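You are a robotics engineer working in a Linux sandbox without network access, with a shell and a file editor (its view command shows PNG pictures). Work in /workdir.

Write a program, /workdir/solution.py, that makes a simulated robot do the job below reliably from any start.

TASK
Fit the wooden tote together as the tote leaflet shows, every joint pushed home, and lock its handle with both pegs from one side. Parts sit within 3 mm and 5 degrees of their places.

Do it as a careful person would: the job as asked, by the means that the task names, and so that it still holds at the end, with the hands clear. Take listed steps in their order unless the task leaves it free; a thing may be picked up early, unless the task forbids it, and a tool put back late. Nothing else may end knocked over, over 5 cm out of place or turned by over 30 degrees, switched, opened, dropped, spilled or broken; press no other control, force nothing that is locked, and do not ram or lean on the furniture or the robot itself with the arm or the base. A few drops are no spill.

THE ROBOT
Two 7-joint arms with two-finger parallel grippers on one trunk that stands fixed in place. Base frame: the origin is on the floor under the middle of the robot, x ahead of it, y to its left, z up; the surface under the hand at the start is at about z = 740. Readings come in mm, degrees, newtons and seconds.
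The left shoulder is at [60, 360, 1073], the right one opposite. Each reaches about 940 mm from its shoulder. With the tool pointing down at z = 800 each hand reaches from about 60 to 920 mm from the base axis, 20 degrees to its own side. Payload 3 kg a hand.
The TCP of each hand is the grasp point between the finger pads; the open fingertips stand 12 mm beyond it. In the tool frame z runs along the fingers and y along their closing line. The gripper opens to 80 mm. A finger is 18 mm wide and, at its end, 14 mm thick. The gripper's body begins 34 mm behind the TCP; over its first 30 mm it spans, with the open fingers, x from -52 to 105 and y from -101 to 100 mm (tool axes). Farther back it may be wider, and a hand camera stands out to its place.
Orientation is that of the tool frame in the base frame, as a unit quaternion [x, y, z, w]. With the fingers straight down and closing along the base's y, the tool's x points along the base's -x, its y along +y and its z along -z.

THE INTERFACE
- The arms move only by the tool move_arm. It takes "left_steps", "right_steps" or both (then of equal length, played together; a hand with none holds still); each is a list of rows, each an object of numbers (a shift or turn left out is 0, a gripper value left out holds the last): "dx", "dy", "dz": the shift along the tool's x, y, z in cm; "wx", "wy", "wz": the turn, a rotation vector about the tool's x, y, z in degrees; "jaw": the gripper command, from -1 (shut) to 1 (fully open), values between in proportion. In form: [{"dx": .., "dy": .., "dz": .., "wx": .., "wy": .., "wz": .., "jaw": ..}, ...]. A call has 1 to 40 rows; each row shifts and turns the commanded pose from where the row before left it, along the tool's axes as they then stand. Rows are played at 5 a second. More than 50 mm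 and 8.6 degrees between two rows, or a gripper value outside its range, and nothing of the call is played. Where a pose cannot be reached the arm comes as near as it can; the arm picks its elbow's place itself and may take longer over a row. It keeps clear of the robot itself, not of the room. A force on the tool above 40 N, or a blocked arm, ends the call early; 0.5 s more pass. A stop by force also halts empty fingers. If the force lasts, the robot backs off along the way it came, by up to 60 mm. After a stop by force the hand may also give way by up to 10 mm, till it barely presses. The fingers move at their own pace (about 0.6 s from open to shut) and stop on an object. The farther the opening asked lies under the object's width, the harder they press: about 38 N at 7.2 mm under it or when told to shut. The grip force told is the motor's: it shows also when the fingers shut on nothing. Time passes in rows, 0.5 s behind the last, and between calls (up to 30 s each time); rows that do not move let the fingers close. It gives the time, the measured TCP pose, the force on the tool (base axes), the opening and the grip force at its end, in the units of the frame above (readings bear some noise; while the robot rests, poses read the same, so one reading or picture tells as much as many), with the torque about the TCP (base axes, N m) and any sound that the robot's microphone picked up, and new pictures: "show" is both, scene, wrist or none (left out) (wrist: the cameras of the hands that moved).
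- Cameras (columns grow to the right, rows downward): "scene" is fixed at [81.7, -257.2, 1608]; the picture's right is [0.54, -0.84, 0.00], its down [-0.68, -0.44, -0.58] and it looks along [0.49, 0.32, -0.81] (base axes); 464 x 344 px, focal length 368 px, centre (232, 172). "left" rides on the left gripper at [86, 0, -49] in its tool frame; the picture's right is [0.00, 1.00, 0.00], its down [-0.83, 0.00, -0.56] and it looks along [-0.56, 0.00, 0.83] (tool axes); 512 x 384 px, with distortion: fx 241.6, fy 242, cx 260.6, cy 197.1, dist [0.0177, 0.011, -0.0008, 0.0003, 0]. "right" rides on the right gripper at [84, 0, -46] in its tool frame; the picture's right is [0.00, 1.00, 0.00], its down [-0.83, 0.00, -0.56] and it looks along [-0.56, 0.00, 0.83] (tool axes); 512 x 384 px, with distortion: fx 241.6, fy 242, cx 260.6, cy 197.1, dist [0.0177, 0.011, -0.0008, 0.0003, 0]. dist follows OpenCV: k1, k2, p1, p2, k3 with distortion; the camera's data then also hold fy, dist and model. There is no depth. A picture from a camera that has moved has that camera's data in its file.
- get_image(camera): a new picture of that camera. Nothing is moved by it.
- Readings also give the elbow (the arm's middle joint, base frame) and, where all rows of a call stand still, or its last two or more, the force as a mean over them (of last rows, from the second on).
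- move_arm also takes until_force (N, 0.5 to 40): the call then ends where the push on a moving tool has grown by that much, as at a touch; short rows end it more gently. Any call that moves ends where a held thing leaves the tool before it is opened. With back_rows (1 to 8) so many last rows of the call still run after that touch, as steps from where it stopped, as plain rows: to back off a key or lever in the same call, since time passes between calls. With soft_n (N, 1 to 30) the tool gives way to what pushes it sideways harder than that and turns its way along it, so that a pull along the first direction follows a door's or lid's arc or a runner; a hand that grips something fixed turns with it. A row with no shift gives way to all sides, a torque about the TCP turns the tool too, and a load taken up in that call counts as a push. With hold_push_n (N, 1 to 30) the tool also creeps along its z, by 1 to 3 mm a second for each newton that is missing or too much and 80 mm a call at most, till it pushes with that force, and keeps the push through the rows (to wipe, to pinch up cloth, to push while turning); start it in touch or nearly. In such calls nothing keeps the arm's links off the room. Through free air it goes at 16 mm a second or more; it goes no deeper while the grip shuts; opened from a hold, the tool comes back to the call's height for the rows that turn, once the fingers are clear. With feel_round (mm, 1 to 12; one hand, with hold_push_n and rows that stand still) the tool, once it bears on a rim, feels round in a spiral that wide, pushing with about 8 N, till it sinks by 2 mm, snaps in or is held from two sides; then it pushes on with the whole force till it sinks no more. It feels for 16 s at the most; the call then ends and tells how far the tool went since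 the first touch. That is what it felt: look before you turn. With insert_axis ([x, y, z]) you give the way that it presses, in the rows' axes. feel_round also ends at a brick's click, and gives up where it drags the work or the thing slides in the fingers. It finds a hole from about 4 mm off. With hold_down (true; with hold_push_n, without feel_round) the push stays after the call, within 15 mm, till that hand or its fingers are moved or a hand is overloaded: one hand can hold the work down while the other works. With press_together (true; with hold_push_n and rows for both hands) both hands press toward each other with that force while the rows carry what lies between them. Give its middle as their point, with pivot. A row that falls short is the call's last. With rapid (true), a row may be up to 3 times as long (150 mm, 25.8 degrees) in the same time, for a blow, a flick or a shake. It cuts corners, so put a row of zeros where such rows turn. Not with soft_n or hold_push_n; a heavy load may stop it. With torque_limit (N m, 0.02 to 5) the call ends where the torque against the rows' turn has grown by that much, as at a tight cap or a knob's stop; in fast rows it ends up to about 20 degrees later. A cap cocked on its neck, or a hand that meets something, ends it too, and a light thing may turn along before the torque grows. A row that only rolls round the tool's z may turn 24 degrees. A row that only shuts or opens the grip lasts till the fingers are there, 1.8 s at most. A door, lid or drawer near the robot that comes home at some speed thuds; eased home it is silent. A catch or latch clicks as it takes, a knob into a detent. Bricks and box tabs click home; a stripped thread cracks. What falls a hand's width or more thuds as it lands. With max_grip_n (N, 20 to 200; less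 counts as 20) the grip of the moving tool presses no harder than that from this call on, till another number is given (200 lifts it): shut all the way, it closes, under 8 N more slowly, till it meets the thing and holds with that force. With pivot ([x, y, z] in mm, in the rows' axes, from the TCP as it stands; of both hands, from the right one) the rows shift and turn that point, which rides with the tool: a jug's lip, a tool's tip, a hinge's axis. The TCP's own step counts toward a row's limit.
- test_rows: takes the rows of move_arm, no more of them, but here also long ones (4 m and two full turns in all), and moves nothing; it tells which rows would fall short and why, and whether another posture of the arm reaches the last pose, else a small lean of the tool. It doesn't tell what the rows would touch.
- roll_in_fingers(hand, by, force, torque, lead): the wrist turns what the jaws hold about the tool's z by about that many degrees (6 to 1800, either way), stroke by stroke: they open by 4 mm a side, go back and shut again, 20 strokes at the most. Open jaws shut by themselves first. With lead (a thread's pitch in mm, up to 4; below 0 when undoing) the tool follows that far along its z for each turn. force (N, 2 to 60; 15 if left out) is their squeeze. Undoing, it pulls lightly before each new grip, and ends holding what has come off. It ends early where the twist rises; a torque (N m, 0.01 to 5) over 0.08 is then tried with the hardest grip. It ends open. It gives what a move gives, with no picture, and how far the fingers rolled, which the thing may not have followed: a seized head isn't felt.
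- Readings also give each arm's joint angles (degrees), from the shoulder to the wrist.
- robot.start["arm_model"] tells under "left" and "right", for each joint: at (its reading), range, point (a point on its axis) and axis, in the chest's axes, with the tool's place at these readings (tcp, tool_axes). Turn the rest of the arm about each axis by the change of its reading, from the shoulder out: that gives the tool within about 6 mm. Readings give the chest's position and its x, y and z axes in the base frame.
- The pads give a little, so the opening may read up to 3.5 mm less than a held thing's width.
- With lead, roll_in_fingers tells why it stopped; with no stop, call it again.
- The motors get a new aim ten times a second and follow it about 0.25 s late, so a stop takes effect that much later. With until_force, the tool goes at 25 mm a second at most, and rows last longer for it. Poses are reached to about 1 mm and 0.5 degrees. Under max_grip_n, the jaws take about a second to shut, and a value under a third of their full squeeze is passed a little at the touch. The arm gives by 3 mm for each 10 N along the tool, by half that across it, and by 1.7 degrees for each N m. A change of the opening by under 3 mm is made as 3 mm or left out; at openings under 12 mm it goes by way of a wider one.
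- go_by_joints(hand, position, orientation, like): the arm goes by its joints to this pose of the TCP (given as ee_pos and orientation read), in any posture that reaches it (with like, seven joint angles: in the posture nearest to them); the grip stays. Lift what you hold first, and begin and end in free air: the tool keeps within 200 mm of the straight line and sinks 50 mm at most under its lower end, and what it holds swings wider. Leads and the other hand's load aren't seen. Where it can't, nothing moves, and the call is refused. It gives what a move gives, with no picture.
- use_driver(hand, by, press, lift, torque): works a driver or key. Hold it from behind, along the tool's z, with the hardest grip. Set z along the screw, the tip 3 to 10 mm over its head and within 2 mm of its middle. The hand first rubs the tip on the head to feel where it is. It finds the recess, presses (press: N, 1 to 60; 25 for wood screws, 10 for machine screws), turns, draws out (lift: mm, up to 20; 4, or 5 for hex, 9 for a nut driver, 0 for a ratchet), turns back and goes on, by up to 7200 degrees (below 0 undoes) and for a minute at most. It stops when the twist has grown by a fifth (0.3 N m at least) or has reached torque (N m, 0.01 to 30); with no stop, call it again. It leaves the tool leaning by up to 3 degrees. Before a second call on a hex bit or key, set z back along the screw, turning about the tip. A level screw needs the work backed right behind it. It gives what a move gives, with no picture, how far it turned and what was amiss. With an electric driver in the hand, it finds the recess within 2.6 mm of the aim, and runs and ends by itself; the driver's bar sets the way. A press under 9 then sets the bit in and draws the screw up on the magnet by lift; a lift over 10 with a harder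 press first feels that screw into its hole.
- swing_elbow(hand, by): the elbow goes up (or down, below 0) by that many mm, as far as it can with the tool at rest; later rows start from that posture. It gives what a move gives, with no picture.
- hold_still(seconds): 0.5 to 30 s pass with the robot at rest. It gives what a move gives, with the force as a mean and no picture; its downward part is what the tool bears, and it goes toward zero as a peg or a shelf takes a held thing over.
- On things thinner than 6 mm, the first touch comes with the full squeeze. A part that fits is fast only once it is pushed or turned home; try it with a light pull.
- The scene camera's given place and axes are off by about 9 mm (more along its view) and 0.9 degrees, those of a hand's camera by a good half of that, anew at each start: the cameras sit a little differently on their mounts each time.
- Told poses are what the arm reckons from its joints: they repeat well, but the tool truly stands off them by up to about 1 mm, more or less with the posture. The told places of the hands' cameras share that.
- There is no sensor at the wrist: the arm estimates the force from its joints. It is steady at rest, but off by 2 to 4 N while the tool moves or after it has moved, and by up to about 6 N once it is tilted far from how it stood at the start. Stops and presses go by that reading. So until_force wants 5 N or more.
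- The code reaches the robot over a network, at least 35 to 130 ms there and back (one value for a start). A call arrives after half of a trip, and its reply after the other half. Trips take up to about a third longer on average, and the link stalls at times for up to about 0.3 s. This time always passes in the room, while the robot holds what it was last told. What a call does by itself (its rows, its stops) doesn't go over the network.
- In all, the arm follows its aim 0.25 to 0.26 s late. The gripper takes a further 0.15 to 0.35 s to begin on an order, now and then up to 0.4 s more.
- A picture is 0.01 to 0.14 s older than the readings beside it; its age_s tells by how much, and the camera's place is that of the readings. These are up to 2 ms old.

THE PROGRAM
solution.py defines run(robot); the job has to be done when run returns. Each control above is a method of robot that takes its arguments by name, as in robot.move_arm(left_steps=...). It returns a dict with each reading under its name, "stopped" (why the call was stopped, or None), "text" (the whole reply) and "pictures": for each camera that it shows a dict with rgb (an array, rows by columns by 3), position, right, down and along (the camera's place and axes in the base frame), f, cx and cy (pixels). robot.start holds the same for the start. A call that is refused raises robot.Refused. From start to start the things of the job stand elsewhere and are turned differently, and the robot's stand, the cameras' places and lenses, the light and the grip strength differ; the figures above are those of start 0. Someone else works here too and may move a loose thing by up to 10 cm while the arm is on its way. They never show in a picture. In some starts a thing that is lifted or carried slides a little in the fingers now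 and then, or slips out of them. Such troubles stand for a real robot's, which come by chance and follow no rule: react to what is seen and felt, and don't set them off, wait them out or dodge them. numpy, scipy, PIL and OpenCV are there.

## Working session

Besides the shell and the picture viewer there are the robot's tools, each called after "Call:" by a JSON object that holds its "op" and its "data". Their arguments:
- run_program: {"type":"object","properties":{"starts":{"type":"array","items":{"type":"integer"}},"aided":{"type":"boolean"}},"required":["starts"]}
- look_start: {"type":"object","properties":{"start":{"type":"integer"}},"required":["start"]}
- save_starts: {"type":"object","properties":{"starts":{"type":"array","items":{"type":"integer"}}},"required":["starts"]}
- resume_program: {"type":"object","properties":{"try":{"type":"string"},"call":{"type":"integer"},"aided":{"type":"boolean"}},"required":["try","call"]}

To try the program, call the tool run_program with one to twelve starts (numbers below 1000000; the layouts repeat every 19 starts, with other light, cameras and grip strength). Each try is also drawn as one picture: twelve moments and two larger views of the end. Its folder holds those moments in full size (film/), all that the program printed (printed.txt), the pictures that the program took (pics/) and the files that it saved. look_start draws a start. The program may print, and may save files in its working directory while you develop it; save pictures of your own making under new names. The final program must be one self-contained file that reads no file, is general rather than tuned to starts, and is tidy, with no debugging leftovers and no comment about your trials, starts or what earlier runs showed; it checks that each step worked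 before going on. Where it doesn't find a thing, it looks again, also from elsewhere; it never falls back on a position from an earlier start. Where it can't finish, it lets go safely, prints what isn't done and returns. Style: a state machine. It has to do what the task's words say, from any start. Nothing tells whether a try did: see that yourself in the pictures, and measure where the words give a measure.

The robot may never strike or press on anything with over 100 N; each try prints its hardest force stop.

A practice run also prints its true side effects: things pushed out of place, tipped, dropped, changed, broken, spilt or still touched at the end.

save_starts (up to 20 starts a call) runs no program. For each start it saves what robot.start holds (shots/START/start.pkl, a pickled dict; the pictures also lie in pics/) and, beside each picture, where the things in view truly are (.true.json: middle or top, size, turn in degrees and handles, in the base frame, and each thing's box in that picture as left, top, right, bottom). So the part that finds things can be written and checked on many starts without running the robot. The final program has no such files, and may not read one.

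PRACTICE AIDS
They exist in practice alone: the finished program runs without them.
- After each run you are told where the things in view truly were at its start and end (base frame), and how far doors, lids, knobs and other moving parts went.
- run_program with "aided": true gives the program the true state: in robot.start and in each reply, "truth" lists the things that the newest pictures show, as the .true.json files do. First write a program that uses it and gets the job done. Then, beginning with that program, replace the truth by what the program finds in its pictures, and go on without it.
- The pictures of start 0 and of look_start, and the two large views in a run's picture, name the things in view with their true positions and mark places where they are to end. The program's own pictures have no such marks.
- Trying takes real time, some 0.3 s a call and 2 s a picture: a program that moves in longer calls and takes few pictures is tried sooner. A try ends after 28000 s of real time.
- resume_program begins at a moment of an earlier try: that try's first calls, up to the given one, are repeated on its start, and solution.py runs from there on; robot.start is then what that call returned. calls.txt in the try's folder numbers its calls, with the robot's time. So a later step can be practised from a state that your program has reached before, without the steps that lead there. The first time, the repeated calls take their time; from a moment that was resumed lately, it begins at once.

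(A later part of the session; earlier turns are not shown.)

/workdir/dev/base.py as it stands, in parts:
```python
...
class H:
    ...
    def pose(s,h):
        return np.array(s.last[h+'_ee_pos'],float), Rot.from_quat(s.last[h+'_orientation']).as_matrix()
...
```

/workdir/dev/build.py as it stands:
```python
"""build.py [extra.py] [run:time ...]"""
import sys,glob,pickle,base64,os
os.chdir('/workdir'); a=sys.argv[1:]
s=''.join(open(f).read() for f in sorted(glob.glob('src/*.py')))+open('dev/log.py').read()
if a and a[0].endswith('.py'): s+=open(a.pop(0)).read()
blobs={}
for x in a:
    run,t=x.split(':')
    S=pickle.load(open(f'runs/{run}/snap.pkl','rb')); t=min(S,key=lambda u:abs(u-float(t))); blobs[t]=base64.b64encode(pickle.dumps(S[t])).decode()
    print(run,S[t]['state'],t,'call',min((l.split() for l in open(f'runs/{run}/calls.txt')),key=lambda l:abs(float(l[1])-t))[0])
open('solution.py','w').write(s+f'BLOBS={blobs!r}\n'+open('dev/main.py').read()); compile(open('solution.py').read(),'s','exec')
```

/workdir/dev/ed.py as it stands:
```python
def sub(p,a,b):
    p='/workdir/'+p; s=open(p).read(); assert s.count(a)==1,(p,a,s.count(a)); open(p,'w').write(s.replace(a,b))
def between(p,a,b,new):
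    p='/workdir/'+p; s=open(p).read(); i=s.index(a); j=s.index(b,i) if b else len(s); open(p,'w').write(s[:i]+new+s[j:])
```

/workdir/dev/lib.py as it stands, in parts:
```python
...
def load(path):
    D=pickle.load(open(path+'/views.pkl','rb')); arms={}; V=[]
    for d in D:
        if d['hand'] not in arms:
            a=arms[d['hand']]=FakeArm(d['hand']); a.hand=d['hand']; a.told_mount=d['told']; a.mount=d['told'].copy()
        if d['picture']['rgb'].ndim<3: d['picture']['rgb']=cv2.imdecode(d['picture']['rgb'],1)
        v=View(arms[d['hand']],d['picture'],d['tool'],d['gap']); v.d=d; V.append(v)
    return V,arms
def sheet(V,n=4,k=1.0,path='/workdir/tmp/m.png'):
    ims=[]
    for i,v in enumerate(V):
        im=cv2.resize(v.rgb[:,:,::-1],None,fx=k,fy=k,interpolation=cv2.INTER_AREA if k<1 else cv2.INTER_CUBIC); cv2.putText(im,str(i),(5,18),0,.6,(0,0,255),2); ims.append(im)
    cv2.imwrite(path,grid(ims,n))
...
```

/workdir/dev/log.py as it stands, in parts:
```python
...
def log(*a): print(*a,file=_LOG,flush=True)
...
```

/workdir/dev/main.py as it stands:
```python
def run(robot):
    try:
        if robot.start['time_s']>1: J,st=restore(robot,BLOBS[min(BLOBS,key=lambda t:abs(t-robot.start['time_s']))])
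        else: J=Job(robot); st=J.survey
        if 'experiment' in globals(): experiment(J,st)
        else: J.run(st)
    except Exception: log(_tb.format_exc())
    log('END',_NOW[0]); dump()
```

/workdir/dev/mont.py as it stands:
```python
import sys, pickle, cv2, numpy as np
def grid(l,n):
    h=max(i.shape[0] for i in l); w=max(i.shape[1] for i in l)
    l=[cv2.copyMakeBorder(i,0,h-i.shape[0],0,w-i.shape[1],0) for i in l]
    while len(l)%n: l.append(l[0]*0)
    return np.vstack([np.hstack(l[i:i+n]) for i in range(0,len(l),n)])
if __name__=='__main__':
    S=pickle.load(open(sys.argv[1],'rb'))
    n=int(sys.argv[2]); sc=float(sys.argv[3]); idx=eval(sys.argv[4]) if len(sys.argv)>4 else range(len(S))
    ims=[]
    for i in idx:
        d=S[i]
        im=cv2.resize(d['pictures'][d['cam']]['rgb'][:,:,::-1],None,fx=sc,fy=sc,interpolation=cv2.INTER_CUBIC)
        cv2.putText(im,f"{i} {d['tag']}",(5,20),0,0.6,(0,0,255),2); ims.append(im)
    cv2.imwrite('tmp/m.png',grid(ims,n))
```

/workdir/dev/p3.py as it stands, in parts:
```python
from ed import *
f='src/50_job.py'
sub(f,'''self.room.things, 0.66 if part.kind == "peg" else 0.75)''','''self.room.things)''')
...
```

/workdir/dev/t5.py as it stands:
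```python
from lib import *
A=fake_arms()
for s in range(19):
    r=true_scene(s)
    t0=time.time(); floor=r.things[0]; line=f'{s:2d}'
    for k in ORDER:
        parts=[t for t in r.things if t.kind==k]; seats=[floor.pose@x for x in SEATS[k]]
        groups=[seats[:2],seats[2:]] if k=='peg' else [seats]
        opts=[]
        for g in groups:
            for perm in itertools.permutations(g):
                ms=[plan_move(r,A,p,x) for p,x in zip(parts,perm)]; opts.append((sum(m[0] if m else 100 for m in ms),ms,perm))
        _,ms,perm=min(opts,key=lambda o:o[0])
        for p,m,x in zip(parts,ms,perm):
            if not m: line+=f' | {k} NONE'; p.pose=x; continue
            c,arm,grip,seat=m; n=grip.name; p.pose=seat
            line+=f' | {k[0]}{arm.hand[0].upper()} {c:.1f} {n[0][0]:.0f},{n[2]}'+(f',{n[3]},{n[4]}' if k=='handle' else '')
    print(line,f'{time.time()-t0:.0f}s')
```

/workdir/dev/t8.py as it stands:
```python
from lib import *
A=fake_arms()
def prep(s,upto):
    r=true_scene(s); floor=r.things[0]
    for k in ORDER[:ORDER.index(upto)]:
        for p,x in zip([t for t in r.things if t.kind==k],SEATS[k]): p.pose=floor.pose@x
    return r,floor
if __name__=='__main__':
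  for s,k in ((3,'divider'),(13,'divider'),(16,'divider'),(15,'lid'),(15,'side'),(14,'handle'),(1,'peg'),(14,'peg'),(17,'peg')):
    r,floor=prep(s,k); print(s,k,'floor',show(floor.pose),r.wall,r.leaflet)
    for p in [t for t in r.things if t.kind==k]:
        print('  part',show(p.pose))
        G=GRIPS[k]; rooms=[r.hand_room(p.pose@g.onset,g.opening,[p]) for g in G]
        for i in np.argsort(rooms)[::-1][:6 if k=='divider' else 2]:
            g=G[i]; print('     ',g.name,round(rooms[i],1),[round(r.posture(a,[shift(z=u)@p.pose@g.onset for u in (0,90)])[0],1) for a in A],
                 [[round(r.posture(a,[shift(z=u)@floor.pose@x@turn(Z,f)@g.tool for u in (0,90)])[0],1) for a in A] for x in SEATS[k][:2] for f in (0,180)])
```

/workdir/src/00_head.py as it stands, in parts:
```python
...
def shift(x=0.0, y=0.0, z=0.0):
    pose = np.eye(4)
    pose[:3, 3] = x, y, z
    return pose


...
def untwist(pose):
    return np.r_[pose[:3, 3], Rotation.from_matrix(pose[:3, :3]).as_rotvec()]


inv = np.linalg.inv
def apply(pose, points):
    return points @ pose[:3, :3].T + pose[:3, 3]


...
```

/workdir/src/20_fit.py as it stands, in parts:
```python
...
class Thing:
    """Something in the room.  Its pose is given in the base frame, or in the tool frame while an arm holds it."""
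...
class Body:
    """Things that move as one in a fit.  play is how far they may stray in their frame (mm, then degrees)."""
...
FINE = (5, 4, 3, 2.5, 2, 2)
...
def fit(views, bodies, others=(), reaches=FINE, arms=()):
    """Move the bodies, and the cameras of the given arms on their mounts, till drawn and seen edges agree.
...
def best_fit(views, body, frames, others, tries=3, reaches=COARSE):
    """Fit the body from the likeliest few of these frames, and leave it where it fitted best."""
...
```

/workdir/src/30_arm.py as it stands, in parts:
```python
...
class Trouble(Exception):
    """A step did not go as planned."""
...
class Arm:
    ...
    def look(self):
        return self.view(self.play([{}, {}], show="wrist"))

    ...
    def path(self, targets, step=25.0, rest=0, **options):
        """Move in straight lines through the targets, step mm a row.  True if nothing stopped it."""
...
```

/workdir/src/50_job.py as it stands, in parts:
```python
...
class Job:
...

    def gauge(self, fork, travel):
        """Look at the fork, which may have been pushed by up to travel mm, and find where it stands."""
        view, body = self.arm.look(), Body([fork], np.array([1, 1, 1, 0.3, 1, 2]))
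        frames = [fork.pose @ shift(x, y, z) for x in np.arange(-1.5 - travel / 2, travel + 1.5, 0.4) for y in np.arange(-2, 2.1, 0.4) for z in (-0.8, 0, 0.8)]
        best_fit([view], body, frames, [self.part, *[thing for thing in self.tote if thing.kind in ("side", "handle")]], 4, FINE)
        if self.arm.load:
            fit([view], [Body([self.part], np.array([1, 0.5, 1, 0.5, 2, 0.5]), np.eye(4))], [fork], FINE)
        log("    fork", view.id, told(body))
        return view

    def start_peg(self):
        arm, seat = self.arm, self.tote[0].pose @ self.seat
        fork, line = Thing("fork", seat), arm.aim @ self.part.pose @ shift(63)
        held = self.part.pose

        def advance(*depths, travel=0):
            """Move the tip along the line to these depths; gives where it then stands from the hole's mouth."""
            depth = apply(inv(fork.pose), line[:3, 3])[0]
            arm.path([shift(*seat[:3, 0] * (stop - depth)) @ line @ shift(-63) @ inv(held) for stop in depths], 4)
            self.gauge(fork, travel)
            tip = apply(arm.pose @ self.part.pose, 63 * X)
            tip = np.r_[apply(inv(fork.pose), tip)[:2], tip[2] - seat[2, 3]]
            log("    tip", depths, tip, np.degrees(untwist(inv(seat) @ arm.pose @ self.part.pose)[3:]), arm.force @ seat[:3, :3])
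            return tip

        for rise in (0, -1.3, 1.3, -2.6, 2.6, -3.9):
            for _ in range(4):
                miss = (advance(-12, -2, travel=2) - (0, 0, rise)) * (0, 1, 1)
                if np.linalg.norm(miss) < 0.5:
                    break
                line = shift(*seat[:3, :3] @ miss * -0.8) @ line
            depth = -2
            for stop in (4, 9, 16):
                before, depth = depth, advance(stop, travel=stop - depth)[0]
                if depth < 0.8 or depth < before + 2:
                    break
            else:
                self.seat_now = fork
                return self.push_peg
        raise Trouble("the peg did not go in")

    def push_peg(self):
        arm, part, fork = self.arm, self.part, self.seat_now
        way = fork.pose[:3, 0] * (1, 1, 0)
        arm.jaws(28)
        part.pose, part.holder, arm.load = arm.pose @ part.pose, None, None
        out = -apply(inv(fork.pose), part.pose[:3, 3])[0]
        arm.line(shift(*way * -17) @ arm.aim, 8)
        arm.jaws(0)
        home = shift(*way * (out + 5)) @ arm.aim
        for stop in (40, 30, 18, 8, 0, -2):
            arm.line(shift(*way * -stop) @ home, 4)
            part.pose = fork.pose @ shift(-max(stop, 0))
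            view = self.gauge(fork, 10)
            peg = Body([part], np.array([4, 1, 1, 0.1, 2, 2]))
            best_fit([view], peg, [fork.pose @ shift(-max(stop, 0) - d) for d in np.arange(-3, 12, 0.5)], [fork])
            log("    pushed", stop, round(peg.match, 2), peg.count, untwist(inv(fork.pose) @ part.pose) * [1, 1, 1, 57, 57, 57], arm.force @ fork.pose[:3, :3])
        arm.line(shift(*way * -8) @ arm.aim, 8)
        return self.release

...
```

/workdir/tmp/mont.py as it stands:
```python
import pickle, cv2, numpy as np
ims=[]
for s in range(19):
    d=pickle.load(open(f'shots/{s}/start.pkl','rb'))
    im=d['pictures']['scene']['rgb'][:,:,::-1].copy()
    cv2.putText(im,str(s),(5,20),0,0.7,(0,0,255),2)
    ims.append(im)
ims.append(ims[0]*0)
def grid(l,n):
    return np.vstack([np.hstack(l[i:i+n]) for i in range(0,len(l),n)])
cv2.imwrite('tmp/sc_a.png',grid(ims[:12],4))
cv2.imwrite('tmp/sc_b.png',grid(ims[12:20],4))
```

```bash
cd /workdir/dev; cat > p5.py <<'EOF'
from ed import *
f='src/50_job.py'
between(f,'    def gauge','    def push_peg','''    def gauge(self, fork, travel):
        """Look at the fork, which may have given way or sprung back by up to travel mm, and find where it stands."""
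        view, body = self.arm.look(), Body([fork], np.array([1, 1, 1, 0.3, 1, 2]))
        frames = [fork.pose @ shift(x, y, z) for x in np.arange(min(travel, 0) - 1.6, max(travel, 0) + 1.7, 0.4)
                  for y in np.arange(-2, 2.1, 0.4) for z in (-1.6, -0.8, 0, 0.8)]
        best_fit([view], body, frames, [self.part, *[thing for thing in self.tote if thing.kind in ("side", "handle")]], 4, FINE)
        if self.arm.load:
            fit([view], [Body([self.part], np.array([1, 0.5, 1, 0.5, 2, 0.5]), np.eye(4))], [fork], FINE)
        self.told = f"{view.id} {body.match:.2f} {untwist(inv(self.tote[0].pose @ self.seat) @ fork.pose)[:3].round(1)}"
        return view

    def start_peg(self):
        arm, seat = self.arm, self.tote[0].pose @ self.seat
        fork, start, held = Thing("fork", seat), arm.aim, self.part.pose
        aim = apply(inv(seat) @ arm.pose @ held, 63 * X) * X

        def advance(*depths, travel):
            """Move the tip to these depths behind the mouth; gives where it then stands from the mouth."""
            arm.path([shift(*seat[:3, :3] @ ((mouth + depth) * X - aim)) @ start for depth in depths], 4)
            self.gauge(fork, travel)
            tip = apply(inv(fork.pose) @ arm.pose @ self.part.pose, 63 * X)
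            log("    tip", depths[-1], self.told, tip.round(1), (arm.force @ seat[:3, :3]).round(1))
            return tip

        mouth = 0
        for rise in (0, -1.3, 1.3, -2.6):
            for _ in range(4):
                miss = (advance(-12, -2, travel=-5) - (0, 0, rise)) * (0, 1, 1)
                mouth = apply(inv(seat), fork.pose[:3, 3])[0]
                if np.linalg.norm(miss) < 0.5:
                    break
                aim = aim + 0.8 * miss
            depth = -2
            for stop in (4, 9, 16):
                before, depth = depth, advance(stop, travel=stop - depth)[0]
                if depth < 0.8 or depth < before + 2:
                    break
            else:
                self.seat_now = fork
                return self.push_peg
        raise Trouble("the peg does not go in")

''')
sub(f,'log("    pushed", stop,','log("    pushed", stop, self.told,')
sub(f,'''untwist(inv(fork.pose) @ part.pose) * [1, 1, 1, 57, 57, 57], arm.force @ fork.pose[:3, :3])''','''(untwist(inv(fork.pose) @ part.pose) * [1, 1, 1, 57, 57, 57]).round(1), (arm.force @ fork.pose[:3, :3]).round(1))''')
EOF
python p5.py; cd ..; python dev/build.py 025_start2:486.7
```

```text
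025_start2 fetch 486.7 call 326
```

Call:
{"op": "resume_program", "data": {"try": "runs/025_start2", "call": 326}}

```text
start 2: the program ran to its end; ended at 631 s after 108 calls; force stops 0; side effects: none; picture: runs/032_start2/film.png
truly, at the start (base frame, mm): tote floor middle [440.0, 216.0, 749.0], turned 27.0 degrees; tote end middle [607.0, 651.0, 819.0], turned -21.0 degrees; tote side middle [644.0, -5.0, 788.0], turned -88.0 degrees; tote divider middle [570.0, 554.0, 788.0], turned -21.0 degrees; locking peg middle [496.0, 10.0, 760.0], turned 74.0 degrees; tote end middle [589.0, 603.0, 819.0], turned -21.0 degrees; tote side middle [696.0, -4.0, 788.0], turned -88.0 degrees; tote divider middle [552.0, 508.0, 788.0], turned -21.0 degrees; locking peg middle [482.0, -37.0, 760.0], turned 74.0 degrees; tote lid middle [736.0, 364.0, 756.0], turned -28.0 degrees; tote handle middle [761.0, 24.0, 755.0], turned -93.0 degrees; wing nut middle [559.0, -280.0, 752.0], turned 110.0 degrees; round spacer middle [632.0, -285.0, 750.0], turned 90.0 degrees; round spacer middle [702.0, -285.0, 750.0], turned 90.0 degrees; peg rest middle [492.0, -15.0, 750.0], turned -106.0 degrees; wing nut middle [559.0, -355.0, 752.0], turned 110.0 degrees
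truly, at the end (base frame, mm): tote floor middle [437.0, 219.0, 749.0], turned 26.0 degrees; tote end middle [347.0, 175.0, 817.0], turned 116.0 degrees; tote side middle [460.0, 175.0, 786.0], turned 26.0 degrees; tote divider middle [403.0, 203.0, 786.0], turned -64.0 degrees; locking peg middle [353.0, 165.0, 877.0], turned -153.0 degrees; tote end middle [527.0, 264.0, 817.0], turned 116.0 degrees; tote side middle [415.0, 264.0, 786.0], turned -154.0 degrees; tote divider middle [472.0, 236.0, 786.0], turned -64.0 degrees; locking peg middle [530.0, 258.0, 877.0], turned -154.0 degrees; tote lid middle [437.0, 219.0, 824.0], turned 26.0 degrees; tote handle middle [438.0, 220.0, 878.0], turned 26.0 degrees
```

```bash
cd /workdir; grep -E "tip|pushed|Trouble|Error|SOUND|seated|choose " runs/032_start2/log.txt | cut -c1-120 | head -50
```

```text
    tip -2 6 0.95 [ 0.3 -1.4 -1.7] [-2.7  1.6  0.9] [-0.   0.1  0. ]
    tip -2 7 0.93 [ 0.4 -1.4 -1.6] [-3.   0.6  0.7] [0.4 0.  0.4]
    tip -2 8 0.96 [ 0.3 -1.5 -1.6] [-3.3  0.4 -0.6] [-0.9 -0.1  0.1]
    tip -2 9 0.93 [ 0.3 -1.3 -1.8] [-3.2 -0.5 -0.3] [-0.6 -0.1  1.6]
    tip 4 10 0.97 [ 0.6 -1.4 -1.8] [ 2.4  0.6 -0.2] [ 0.1 -0.3  1.9]
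    tip 9 11 0.96 [ 0.8 -1.6 -2. ] [ 7.6  0.4 -0.2] [-1.1  0.7  2.5]
    tip 16 12 0.85 [ 0.7 -1.3 -2.4] [14.5  0.6 -0.5] [0.1 1.4 1.8]
    pushed 40 13 0.88 [ 1.  -1.4 -1.7] 0.52 49 [-49.1  -0.1  -0.5   0.    1.4   0. ] [-1.4 -0.8  2.5]
    pushed 30 14 0.92 [ 1.1 -1.3 -2.2] 0.5 64 [-30.5  -0.   -0.8   0.   -0.2  -0.8] [ 0.4 -0.8  1.4]
    pushed 18 15 0.90 [ 1.  -1.1 -2.1] 0.41 35 [-15.9  -0.1  -1.    0.   -0.5   0.1] [-0.6 -0.1  2.5]
    pushed 8 16 0.92 [ 1.2 -1.1 -1.8] 0.12 16 [-10.5   0.5  -0.   -0.   -0.   -0.4] [-2.   0.1  3. ]
    pushed 0 17 0.76 [ 1.2 -1.5 -1.8] 0.66 29 [ 0.3  0.  -0.2  0.  -1.6  0.2] [-1.9  1.5  1.6]
    pushed -2 18 0.74 [ 2.4 -1.4 -1.5] 0.66 29 [ 0.9  0.1 -0.2  0.  -1.3  0. ] [-3.7  0.   1.3]
  seated 19 m 1.00/26 [-1.  -1.2 -3.  -0.  -1.1  0.3] m 0.84/452 [ 0.2 -1.   0.5  0.1 -0.6  0.3] 
== choose t=560.7 real=68
choose peg left 2.6 ((-13, 0, 0), 180, 0, 0, 0)
    tip -2 26 1.00 [ 0.7 -0.1  1. ] [-2.3  0.2 -1. ] [ 0.7 -0.   2. ]
    tip -2 27 1.00 [ 0.6 -0.3  1. ] [-1.7  0.   0.2] [-0.8 -1.1  1.6]
    tip 4 28 0.97 [ 1.  -0.3  1. ] [4.3 0.6 0.1] [-0.9  0.   1.3]
    tip 9 29 0.77 [ 1.  -0.4  0.3] [9.4 0.5 0.8] [-1.   1.2  0. ]
    tip 16 30 0.86 [ 1.4 -0.3  0.1] [16.6  0.1  0.6] [-1.2  0.7  1.5]
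    pushed 40 31 0.93 [5.8 0.5 0.6] 0.86 53 [-43.5  -1.2  -1.3  -0.   -0.4   1.5] [-2.7 -0.8  2. ]
    pushed 30 32 0.89 [7.4 1.1 0.6] 0.55 65 [-34.9  -0.7  -1.   -0.   -0.3   0.4] [-0.6 -0.5  2. ]
    pushed 18 33 0.74 [6.5 1.2 0.5] 0.68 60 [-23.3  -0.4  -0.9  -0.   -0.4   0.2] [-1.9  0.2  1.4]
    pushed 8 34 0.89 [7.4 1.1 0.8] 0.28 33 [-16.3  -0.1   0.4   0.   -0.    0.1] [-1.2 -1.1  2.4]
    pushed 0 35 0.94 [7.1 1.1 0.7] 0.1 10 [-0.  -0.2  0.   0.  -0.1 -0.5] [-0.5 -0.3  2.3]
    pushed -2 36 0.86 [7.2 1.1 0.8] 0.17 12 [ 2.7  0.1 -0.3  0.   1.   0.5] [ 0.8 -0.   2.6]
  seated 37 m 1.00/9 [ 0.   1.2 -1.1  0.  -0.1 -0.2] m 0.58/397 [ 1.  -4.1  0.7 -1.5 -0.2 -1.2] 
== choose t=627.1 real=127
```

```bash
cd /workdir/dev; python - <<'EOF'
from lib import *
V,A=load('/workdir/runs/032_start2')
sheet([V[i] for i in (12,13,14,15,16,18,19,30,31,33,36,37)],4,0.8)
EOF
```

```text
(no output)
```

View /workdir/tmp/m.png

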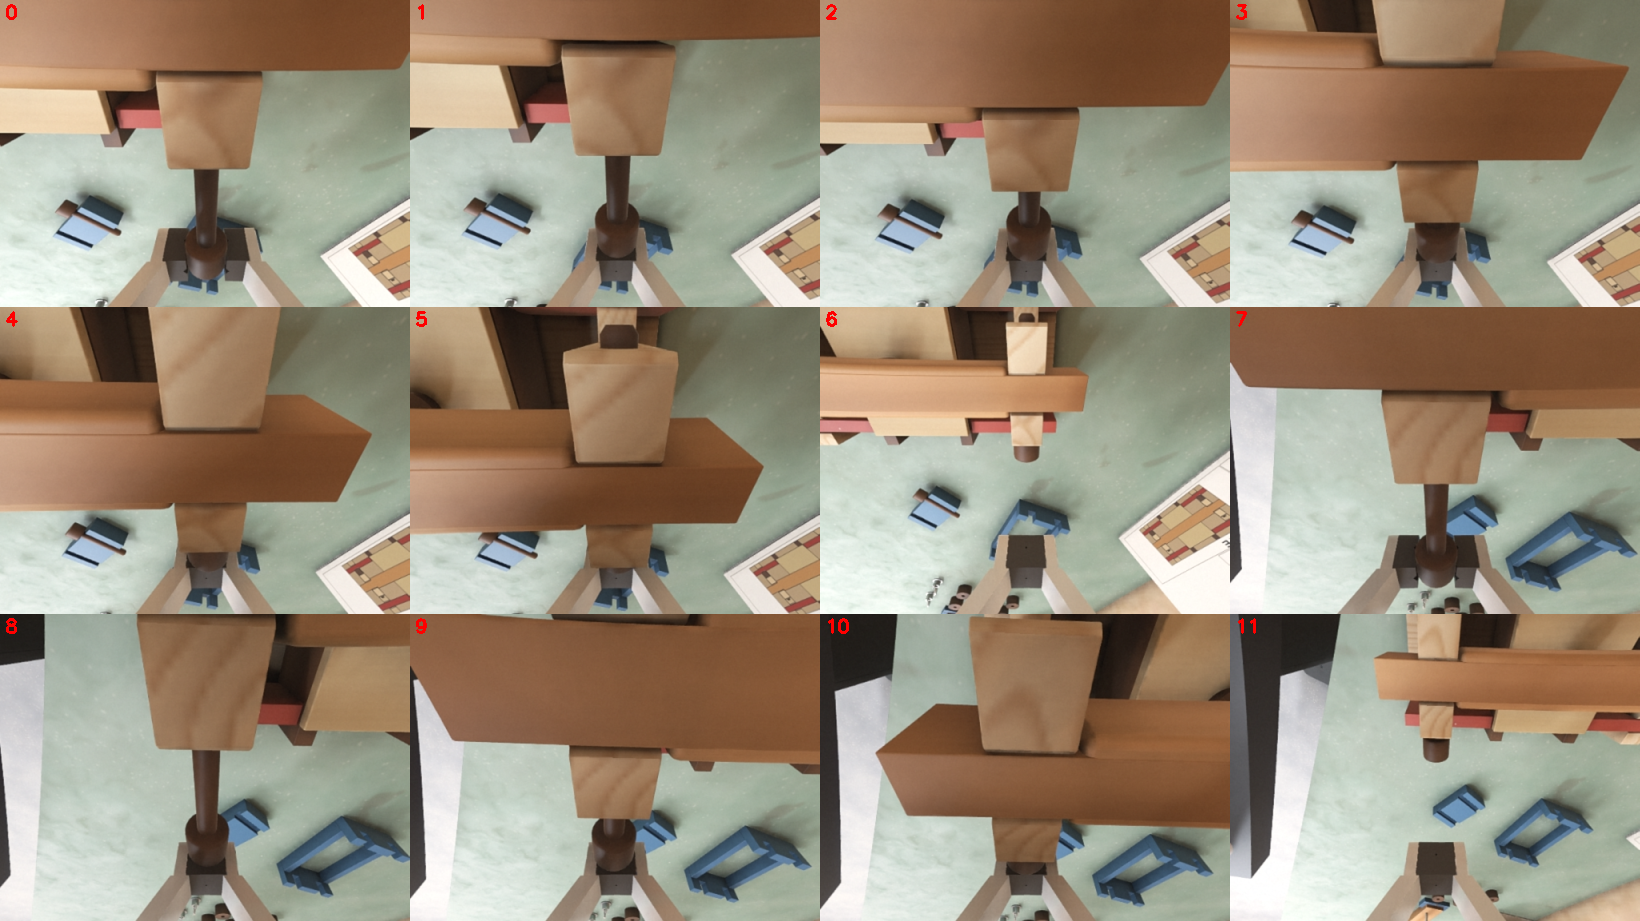

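```bash
cd /workdir/dev; python t5.py | sed 's/ | /|/g' | cut -c1-220; python t8.py | cut -c1-200
```

```text
 0|eL 0.4 0,-15|eL 0.0 0,0|sR 1.5 0,0|sR 1.5 0,0|dL 6.0 26,45|dL 6.0 26,45|lL 0.0 0,0|hR 1.9 0,0,18,0|pL 3.1 -13,0|pL 3.1 -13,0 2s
 1|eL 0.4 0,-15|eL 0.0 0,0|sR 1.5 0,0|sL 1.5 0,0|dL 5.9 26,45|dL 5.9 26,45|lL 0.0 0,0|hR 7.2 -70,0,14,10|peg NONE|pR 3.7 -13,0 2s
 2|eL 0.8 0,-15|eL 0.0 0,0|sR 1.5 0,0|sR 1.5 0,0|dL 6.0 26,45|dL 6.0 26,45|lL 0.0 0,0|hL 1.5 0,0,0,0|pL 3.5 -13,0|pL 3.1 -13,0 2s
 3|eL 0.6 0,-15|eL 0.0 0,0|sL 1.8 -16,0|sR 1.5 0,0|divider NONE|divider NONE|lL 0.0 0,0|hR 3.7 0,0,14,10|pL 3.4 -13,0|pL 3.4 -13,0 3s
 4|eL 0.3 0,-15|eL 0.0 0,0|sR 1.5 0,0|sR 1.5 0,0|dL 6.1 26,45|dL 6.1 26,45|lL 0.0 0,0|hL 8.1 -70,0,-14,-10|pL 3.2 -13,0|pL 3.2 -13,0 2s
 5|eL 1.9 0,-30|eL 0.0 0,0|sL 1.4 0,0|sR 1.5 0,0|dL 6.0 26,45|dL 5.9 26,45|lL 0.0 0,0|hR 6.0 -35,0,14,10|pL 2.8 -13,0|pL 2.8 -13,0 2s
 6|eL 0.0 0,0|eL 0.0 0,0|sR 1.5 0,0|sR 1.5 0,0|dL 6.0 26,45|dL 6.0 26,45|lL 0.0 0,0|hR 3.8 0,0,6,10|pL 2.9 -13,0|pL 2.9 -13,0 2s
 7|eL 0.3 0,-15|eL 0.0 0,0|sR 1.4 0,0|sR 1.4 0,0|dL 6.0 26,45|dL 6.0 26,45|lL 0.0 0,0|hR 3.3 0,0,6,10|pR 3.4 -13,0|pL 3.4 -13,0 2s
 8|eL 0.9 0,-15|eL 0.0 0,0|sR 1.5 0,0|sR 1.5 0,0|dL 5.9 26,45|dL 8.4 -26,45|lL 0.0 0,0|hR 3.5 0,20,-6,-10|pR 3.5 -13,0|pL 3.5 -13,0 4s
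 9|eL 0.0 0,0|eL 0.2 0,-15|sR 1.5 0,0|sR 1.5 0,0|dL 6.9 26,45|dL 7.3 26,45|lL 0.0 0,0|hR 2.6 0,0,6,10|pR 3.1 -13,0|pL 3.1 -13,0 2s
10|eL 0.2 0,15|eL 0.0 0,0|sR 1.5 0,0|sR 1.5 0,0|dL 6.0 26,45|dL 8.7 -26,45|lL 0.0 0,0|hL 0.0 0,0,0,0|pL 2.7 -13,0|pL 2.7 -13,0 2s
11|eL 2.1 0,15|eL 0.0 0,0|sR 1.5 0,0|sR 1.5 0,0|dL 7.9 26,45|dL 9.5 26,45|lL 0.7 0,0|hR 0.0 0,0,0,0|pL 2.9 -13,0|pL 2.9 -13,0 2s
12|eL 0.0 0,0|eL 0.3 0,0|sR 1.6 0,0|sR 1.6 0,0|dL 6.0 26,45|dL 6.0 26,45|lL 0.0 0,0|hL 4.9 70,0,-18,0|pR 2.9 -13,0|pR 2.9 -13,0 2s
13|eL 0.8 0,-15|eL 0.0 0,0|sR 1.4 0,0|sR 1.4 0,0|dL 8.9 -26,45|divider NONE|lL 0.0 0,0|hR 3.7 0,0,14,10|pL 2.9 -13,0|pL 2.9 -13,0 2s
14|eL 0.0 0,0|eL 0.0 0,0|sR 1.5 0,0|sR 1.5 0,0|dL 6.2 26,45|dL 6.2 26,45|lL 0.0 0,0|handle NONE|peg NONE|pL 3.1 -13,0 2s
15|eL 0.0 0,0|eL 0.0 0,0|sR 2.1 16,0|side NONE|dL 10.2 -26,45|dL 9.6 -26,45|lid NONE|hL 0.0 0,0,0,0|pL 3.1 -13,0|pL 3.1 -13,0 4s
16|eL 0.0 0,0|eL 0.2 0,15|sL 2.3 -16,0|sR 1.5 0,0|dL 8.0 26,45|divider NONE|lL 0.0 0,0|hL 2.2 0,20,18,0|pL 3.1 -13,0|pL 3.0 -13,0 3s
17|eL 0.0 0,0|eL 0.0 0,0|sR 1.5 0,0|sR 1.5 0,0|dL 5.9 26,45|dL 8.3 -26,45|lL 0.0 0,0|hR 4.4 -70,0,10,0|peg NONE|pR 3.2 -13,0 2s
18|eL 0.0 0,0|eL 0.0 0,0|sL 1.5 0,0|sR 1.5 0,0|dL 6.0 26,45|dL 6.0 26,45|lL 0.0 0,0|hR 3.3 35,0,6,10|pL 3.1 -13,0|pL 3.1 -13,0 2s
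3 divider floor [594. 193. 758.] yaw -85.00 tilt [0. 0.] 650.0 847.0
  part [674. 444. 760.] yaw 11.00 tilt [0. 0.]
      ((62, 0, 49), 0, 5, 0, 0) 9.8 [np.float64(0.0), inf] [[np.float64(0.0), inf], [np.float64(0.0), np.float64(0.0)], [np.float64(0.0), inf], [np.float64(0.0), np.float64(0.0)]]
      ((-62, 0, 49), 180, 5, 0, 0) 9.8 [np.float64(0.0), inf] [[np.float64(0.0), np.float64(0.0)], [np.float64(0.0), inf], [np.float64(0.0), np.float64(0.0)], [np.float64(0.0), inf]]
      ((45, 0, 49), 0, 25, 0, 0) 8.3 [np.float64(0.0), inf] [[np.float64(0.0), inf], [np.float64(0.9), np.float64(0.2)], [np.float64(0.0), inf], [np.float64(0.8), np.float64(0.2)]]
      ((-45, 0, 49), 180, 25, 0, 0) 8.1 [np.float64(0.1), inf] [[np.float64(0.9), np.float64(0.2)], [np.float64(0.0), inf], [np.float64(0.8), np.float64(0.2)], [np.float64(0.0), inf]]
      ((26, 0, 49), 0, 45, 0, 0) 2.9 [inf, inf] [[np.float64(0.0), inf], [np.float64(2.5), np.float64(0.7)], [np.float64(0.0), inf], [np.float64(2.1), np.float64(0.9)]]
      ((-26, 0, 49), 180, 45, 0, 0) 2.9 [inf, inf] [[np.float64(2.5), np.float64(0.7)], [np.float64(0.0), inf], [np.float64(2.1), np.float64(0.9)], [np.float64(0.0), inf]]
  part [683. 394. 760.] yaw 11.00 tilt [0. 0.]
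      ((62, 0, 49), 0, 5, 0, 0) 9.8 [np.float64(0.0), inf] [[np.float64(0.0), inf], [np.float64(0.0), np.float64(0.0)], [np.float64(0.0), inf], [np.float64(0.0), np.float64(0.0)]]
      ((45, 0, 49), 0, 25, 0, 0) 8.1 [np.float64(0.0), inf] [[np.float64(0.0), inf], [np.float64(0.9), np.float64(0.2)], [np.float64(0.0), inf], [np.float64(0.8), np.float64(0.2)]]
      ((26, 0, 49), 0, 45, 0, 0) 2.9 [inf, inf] [[np.float64(0.0), inf], [np.float64(2.5), np.float64(0.7)], [np.float64(0.0), inf], [np.float64(2.1), np.float64(0.9)]]
      ((-62, 0, 49), 180, 5, 0, 0) -9.4 [np.float64(0.0), inf] [[np.float64(0.0), np.float64(0.0)], [np.float64(0.0), inf], [np.float64(0.0), np.float64(0.0)], [np.float64(0.0), inf]]
      ((-45, 0, 49), 180, 25, 0, 0) -13.0 [np.float64(1.6), inf] [[np.float64(0.9), np.float64(0.2)], [np.float64(0.0), inf], [np.float64(0.8), np.float64(0.2)], [np.float64(0.0), inf]]
      ((-26, 0, 49), 180, 45, 0, 0) -18.9 [inf, inf] [[np.float64(2.5), np.float64(0.7)], [np.float64(0.0), inf], [np.float64(2.1), np.float64(0.9)], [np.float64(0.0), inf]]
13 divider floor [529. 172. 758.] yaw -146.00 tilt [0. 0.] 650.0 847.0
  part [678. 436. 760.] yaw 18.00 tilt [0. 0.]
      ((62, 0, 49), 0, 5, 0, 0) 9.3 [np.float64(0.0), inf] [[np.float64(0.0), np.float64(0.0)], [inf, np.float64(0.0)], [np.float64(0.0), np.float64(0.0)], [inf, np.float64(0.0)]]
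      ((-62, 0, 49), 180, 5, 0, 0) 9.3 [np.float64(0.0), inf] [[inf, np.float64(0.0)], [np.float64(0.0), np.float64(0.0)], [inf, np.float64(0.0)], [np.float64(0.0), np.float64(0.0)]]
      ((45, 0, 49), 0, 25, 0, 0) 8.0 [np.float64(0.0), inf] [[np.float64(0.0), np.float64(0.1)], [np.float64(0.9), np.float64(1.6)], [np.float64(0.0), np.float64(0.2)], [np.float64(1.3), np.float64(0.
      ((-45, 0, 49), 180, 25, 0, 0) 7.8 [np.float64(1.6), inf] [[np.float64(0.9), np.float64(1.6)], [np.float64(0.0), np.float64(0.1)], [np.float64(1.3), np.float64(0.1)], [np.float64(0.0), np.float64
      ((26, 0, 49), 0, 45, 0, 0) 2.9 [inf, inf] [[np.float64(0.0), np.float64(0.4)], [np.float64(1.6), inf], [np.float64(0.0), np.float64(0.5)], [np.float64(2.0), np.float64(0.2)]]
      ((-26, 0, 49), 180, 45, 0, 0) 2.9 [np.float64(3.0), inf] [[np.float64(1.6), inf], [np.float64(0.0), np.float64(0.4)], [np.float64(2.0), np.float64(0.2)], [np.float64(0.0), np.float64(0.5)]]
  part [693. 388. 760.] yaw 18.00 tilt [0. 0.]
      ((-62, 0, 49), 180, 5, 0, 0) 9.3 [np.float64(0.0), inf] [[inf, np.float64(0.0)], [np.float64(0.0), np.float64(0.0)], [inf, np.float64(0.0)], [np.float64(0.0), np.float64(0.0)]]
      ((62, 0, 49), 0, 5, 0, 0) 9.3 [np.float64(0.0), inf] [[np.float64(0.0), np.float64(0.0)], [inf, np.float64(0.0)], [np.float64(0.0), np.float64(0.0)], [inf, np.float64(0.0)]]
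      ((45, 0, 49), 0, 25, 0, 0) 7.8 [np.float64(0.0), inf] [[np.float64(0.0), np.float64(0.1)], [np.float64(0.9), np.float64(1.6)], [np.float64(0.0), np.float64(0.2)], [np.float64(1.3), np.float64(0.
      ((-45, 0, 49), 180, 25, 0, 0) 5.0 [np.float64(0.7), inf] [[np.float64(0.9), np.float64(1.6)], [np.float64(0.0), np.float64(0.1)], [np.float64(1.3), np.float64(0.1)], [np.float64(0.0), np.float64
      ((26, 0, 49), 0, 45, 0, 0) 2.9 [inf, inf] [[np.float64(0.0), np.float64(0.4)], [np.float64(1.6), inf], [np.float64(0.0), np.float64(0.5)], [np.float64(2.0), np.float64(0.2)]]
      ((-26, 0, 49), 180, 45, 0, 0) 2.0 [np.float64(2.4), inf] [[np.float64(1.6), inf], [np.float64(0.0), np.float64(0.4)], [np.float64(2.0), np.float64(0.2)], [np.float64(0.0), np.float64(0.5)]]
16 divider floor [530. 275. 758.] yaw 6.00 tilt [0. 0.] 700.0 897.0
  part [650. 487. 760.] yaw 31.00 tilt [0. 0.]
      ((62, 0, 49), 0, 5, 0, 0) 9.2 [np.float64(0.0), inf] [[np.float64(0.0), inf], [np.float64(0.0), inf], [np.float64(0.0), inf], [np.float64(0.0), inf]]
      ((-62, 0, 49), 180, 5, 0, 0) 9.2 [np.float64(0.0), inf] [[np.float64(0.0), inf], [np.float64(0.0), inf], [np.float64(0.0), inf], [np.float64(0.0), inf]]
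      ((-45, 0, 49), 180, 25, 0, 0) 7.9 [np.float64(0.9), inf] [[np.float64(0.1), np.float64(1.1)], [np.float64(0.5), inf], [np.float64(0.1), np.float64(1.1)], [np.float64(0.3), inf]]
      ((45, 0, 49), 0, 25, 0, 0) 7.8 [np.float64(0.0), inf] [[np.float64(0.5), inf], [np.float64(0.1), np.float64(1.1)], [np.float64(0.3), inf], [np.float64(0.1), np.float64(1.1)]]
      ((26, 0, 49), 0, 45, 0, 0) 2.9 [np.float64(2.0), inf] [[np.float64(0.7), inf], [np.float64(0.2), np.float64(0.8)], [np.float64(0.6), inf], [np.float64(0.2), np.float64(0.6)]]
      ((-26, 0, 49), 180, 45, 0, 0) 2.9 [np.float64(2.3), inf] [[np.float64(0.2), np.float64(0.8)], [np.float64(0.7), inf], [np.float64(0.2), np.float64(0.6)], [np.float64(0.6), inf]]
  part [676. 444. 760.] yaw 31.00 tilt [0. 0.]
      ((62, 0, 49), 0, 5, 0, 0) 9.2 [np.float64(0.0), inf] [[np.float64(0.0), inf], [np.float64(0.0), inf], [np.float64(0.0), inf], [np.float64(0.0), inf]]
      ((45, 0, 49), 0, 25, 0, 0) 7.9 [np.float64(0.0), inf] [[np.float64(0.5), inf], [np.float64(0.1), np.float64(1.1)], [np.float64(0.3), inf], [np.float64(0.1), np.float64(1.1)]]
      ((26, 0, 49), 0, 45, 0, 0) 2.9 [inf, inf] [[np.float64(0.7), inf], [np.float64(0.2), np.float64(0.8)], [np.float64(0.6), inf], [np.float64(0.2), np.float64(0.6)]]
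      ((-62, 0, 49), 180, 5, 0, 0) -1.4 [np.float64(0.0), inf] [[np.float64(0.0), inf], [np.float64(0.0), inf], [np.float64(0.0), inf], [np.float64(0.0), inf]]
      ((-26, 0, 49), 180, 45, 0, 0) -12.4 [np.float64(2.0), inf] [[np.float64(0.2), np.float64(0.8)], [np.float64(0.7), inf], [np.float64(0.2), np.float64(0.6)], [np.float64(0.6), inf]]
      ((-45, 0, 49), 180, 25, 0, 0) -12.9 [np.float64(0.7), inf] [[np.float64(0.1), np.float64(1.1)], [np.float64(0.5), inf], [np.float64(0.1), np.float64(1.1)], [np.float64(0.3), inf]]
15 lid floor [700. 171. 758.] yaw -90.00 tilt [0. 0.] 650.0 897.0
  part [832. 240. 746.] yaw 90.00 tilt [0. 0.]
      ((0, 0, 22), 270, 15, 0, 0) 5.9 [inf, inf] [[np.float64(0.0), np.float64(1.9)], [np.float64(0.0), inf]]
      ((0, 0, 22), 300, 0, 0, 0) 2.0 [np.float64(0.7), inf] [[np.float64(0.0), inf], [np.float64(0.0), inf]]
15 side floor [700. 171. 758.] yaw -90.00 tilt [0. 0.] 650.0 897.0
  part [ 705. -154.  760.] yaw -93.00 tilt [0. 0.]
      ((66, 0, 42), 0, 0, 0, 0) 7.8 [inf, np.float64(0.6)] [[np.float64(0.0), np.float64(5.2)], [np.float64(0.1), inf], [np.float64(0.0), inf], [np.float64(0.0), inf]]
      ((66, 0, 42), 180, 0, 0, 0) 7.8 [inf, np.float64(0.0)] [[np.float64(0.7), np.float64(0.0)], [np.float64(0.0), inf], [np.float64(0.7), inf], [np.float64(0.0), inf]]
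  part [ 757. -156.  760.] yaw -93.00 tilt [0. 0.]
      ((66, 0, 42), 0, 0, 0, 0) 7.8 [inf, np.float64(0.4)] [[np.float64(0.0), np.float64(5.2)], [np.float64(0.1), inf], [np.float64(0.0), inf], [np.float64(0.0), inf]]
      ((66, 0, 42), 180, 0, 0, 0) 7.8 [inf, np.float64(0.0)] [[np.float64(0.7), np.float64(0.0)], [np.float64(0.0), inf], [np.float64(0.7), inf], [np.float64(0.0), inf]]
14 handle floor [528.  81. 758.] yaw 147.00 tilt [0. 0.] 600.0 847.0
  part [815. -31. 755.] yaw -92.00 tilt [0. 0.]
      ((70, 0, 7), 180, 0, 14, 10) -9.0 [inf, np.float64(0.0)] [[np.float64(0.0), np.float64(0.0)], [np.float64(0.0), np.float64(0.0)]]
      ((70, 0, 7), 0, 0, -14, -10) -9.0 [inf, np.float64(0.7)] [[np.float64(0.0), np.float64(0.0)], [np.float64(0.0), np.float64(0.0)]]
1 peg floor [518. 209. 758.] yaw 64.00 tilt [0. 0.] 750.0 847.0
  part [454.01   4.84 760.  ] yaw -2.00 tilt [0. 0.]
      ((-13, 0, 0), 180, 30, 0, 0) 1.0 [np.float64(1.3), np.float64(1.1)] [[np.float64(2.8), np.float64(0.2)], [np.float64(0.0), np.float64(0.1)], [np.float64(1.9), inf], [np.float64(0.0), inf]]
      ((-13, 0, 0), 0, -30, 0, 0) 1.0 [inf, inf] [[np.float64(2.8), np.float64(1.1)], [np.float64(0.0), np.float64(0.1)], [np.float64(1.3), inf], [np.float64(0.3), inf]]
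  part [452.01 -43.16 760.  ] yaw -2.00 tilt [0. 0.]
      ((-13, 0, 0), 180, 15, 0, 0) 3.0 [np.float64(0.3), np.float64(0.5)] [[np.float64(0.4), np.float64(0.1)], [np.float64(0.0), np.float64(0.0)], [inf, inf], [np.float64(0.0), inf]]
      ((-13, 0, 0), 180, 0, 0, 0) 3.0 [np.float64(0.0), np.float64(0.0)] [[np.float64(0.0), np.float64(0.0)], [np.float64(0.0), np.float64(0.0)], [np.float64(2.2), inf], [np.float64(0.0), inf]]
14 peg floor [528.  81. 758.] yaw 147.00 tilt [0. 0.] 600.0 847.0
  part [ 515.87 -119.93  760.  ] yaw -33.00 tilt [0. 0.]
      ((-13, 0, 0), 180, 15, 0, 0) 2.1 [np.float64(0.0), np.float64(0.3)] [[np.float64(0.1), np.float64(3.2)], [np.float64(0.1), np.float64(0.0)], [np.float64(0.1), np.float64(0.0)], [np.float64(0.1),
      ((-13, 0, 0), 180, 0, 0, 0) 2.1 [np.float64(0.0), np.float64(0.0)] [[np.float64(0.0), np.float64(1.0)], [np.float64(0.0), np.float64(0.0)], [np.float64(0.0), np.float64(0.0)], [np.float64(0.0), 
  part [ 488.87 -160.93  760.  ] yaw -33.00 tilt [0. 0.]
      ((-13, 0, 0), 180, -15, 0, 0) 4.1 [np.float64(0.0), np.float64(0.1)] [[np.float64(0.1), np.float64(0.6)], [np.float64(0.6), np.float64(0.0)], [np.float64(0.1), np.float64(0.0)], [np.float64(3.9)
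      ((-13, 0, 0), 180, 0, 0, 0) 4.1 [np.float64(0.0), np.float64(0.0)] [[np.float64(0.0), np.float64(1.0)], [np.float64(0.0), np.float64(0.0)], [np.float64(0.0), np.float64(0.0)], [np.float64(0.0), 
17 peg floor [527. 167. 758.] yaw 97.00 tilt [0. 0.] 650.0 847.0
  part [443.43 -38.64 760.  ] yaw -31.00 tilt [0. 0.]
      ((-13, 0, 0), 0, -30, 0, 0) -6.7 [np.float64(2.6), inf] [[np.float64(1.4), np.float64(0.5)], [np.float64(0.0), np.float64(0.0)], [inf, np.float64(0.2)], [np.float64(0.0), inf]]
      ((-13, 0, 0), 180, 30, 0, 0) -6.7 [np.float64(2.4), np.float64(0.6)] [[np.float64(0.7), np.float64(0.5)], [np.float64(0.0), np.float64(0.0)], [np.float64(1.5), np.float64(0.2)], [np.float64(0.0)
  part [418.43 -80.64 760.  ] yaw -31.00 tilt [0. 0.]
      ((-13, 0, 0), 180, -15, 0, 0) 3.9 [np.float64(0.0), np.float64(0.1)] [[np.float64(0.0), np.float64(0.0)], [np.float64(0.1), np.float64(0.1)], [np.float64(0.0), np.float64(1.2)], [np.float64(0.1)
      ((-13, 0, 0), 180, 0, 0, 0) 3.9 [np.float64(0.0), np.float64(0.0)] [[np.float64(0.0), np.float64(0.0)], [np.float64(0.0), np.float64(0.0)], [np.float64(0.0), np.float64(0.0)], [np.float64(0.0), 
```

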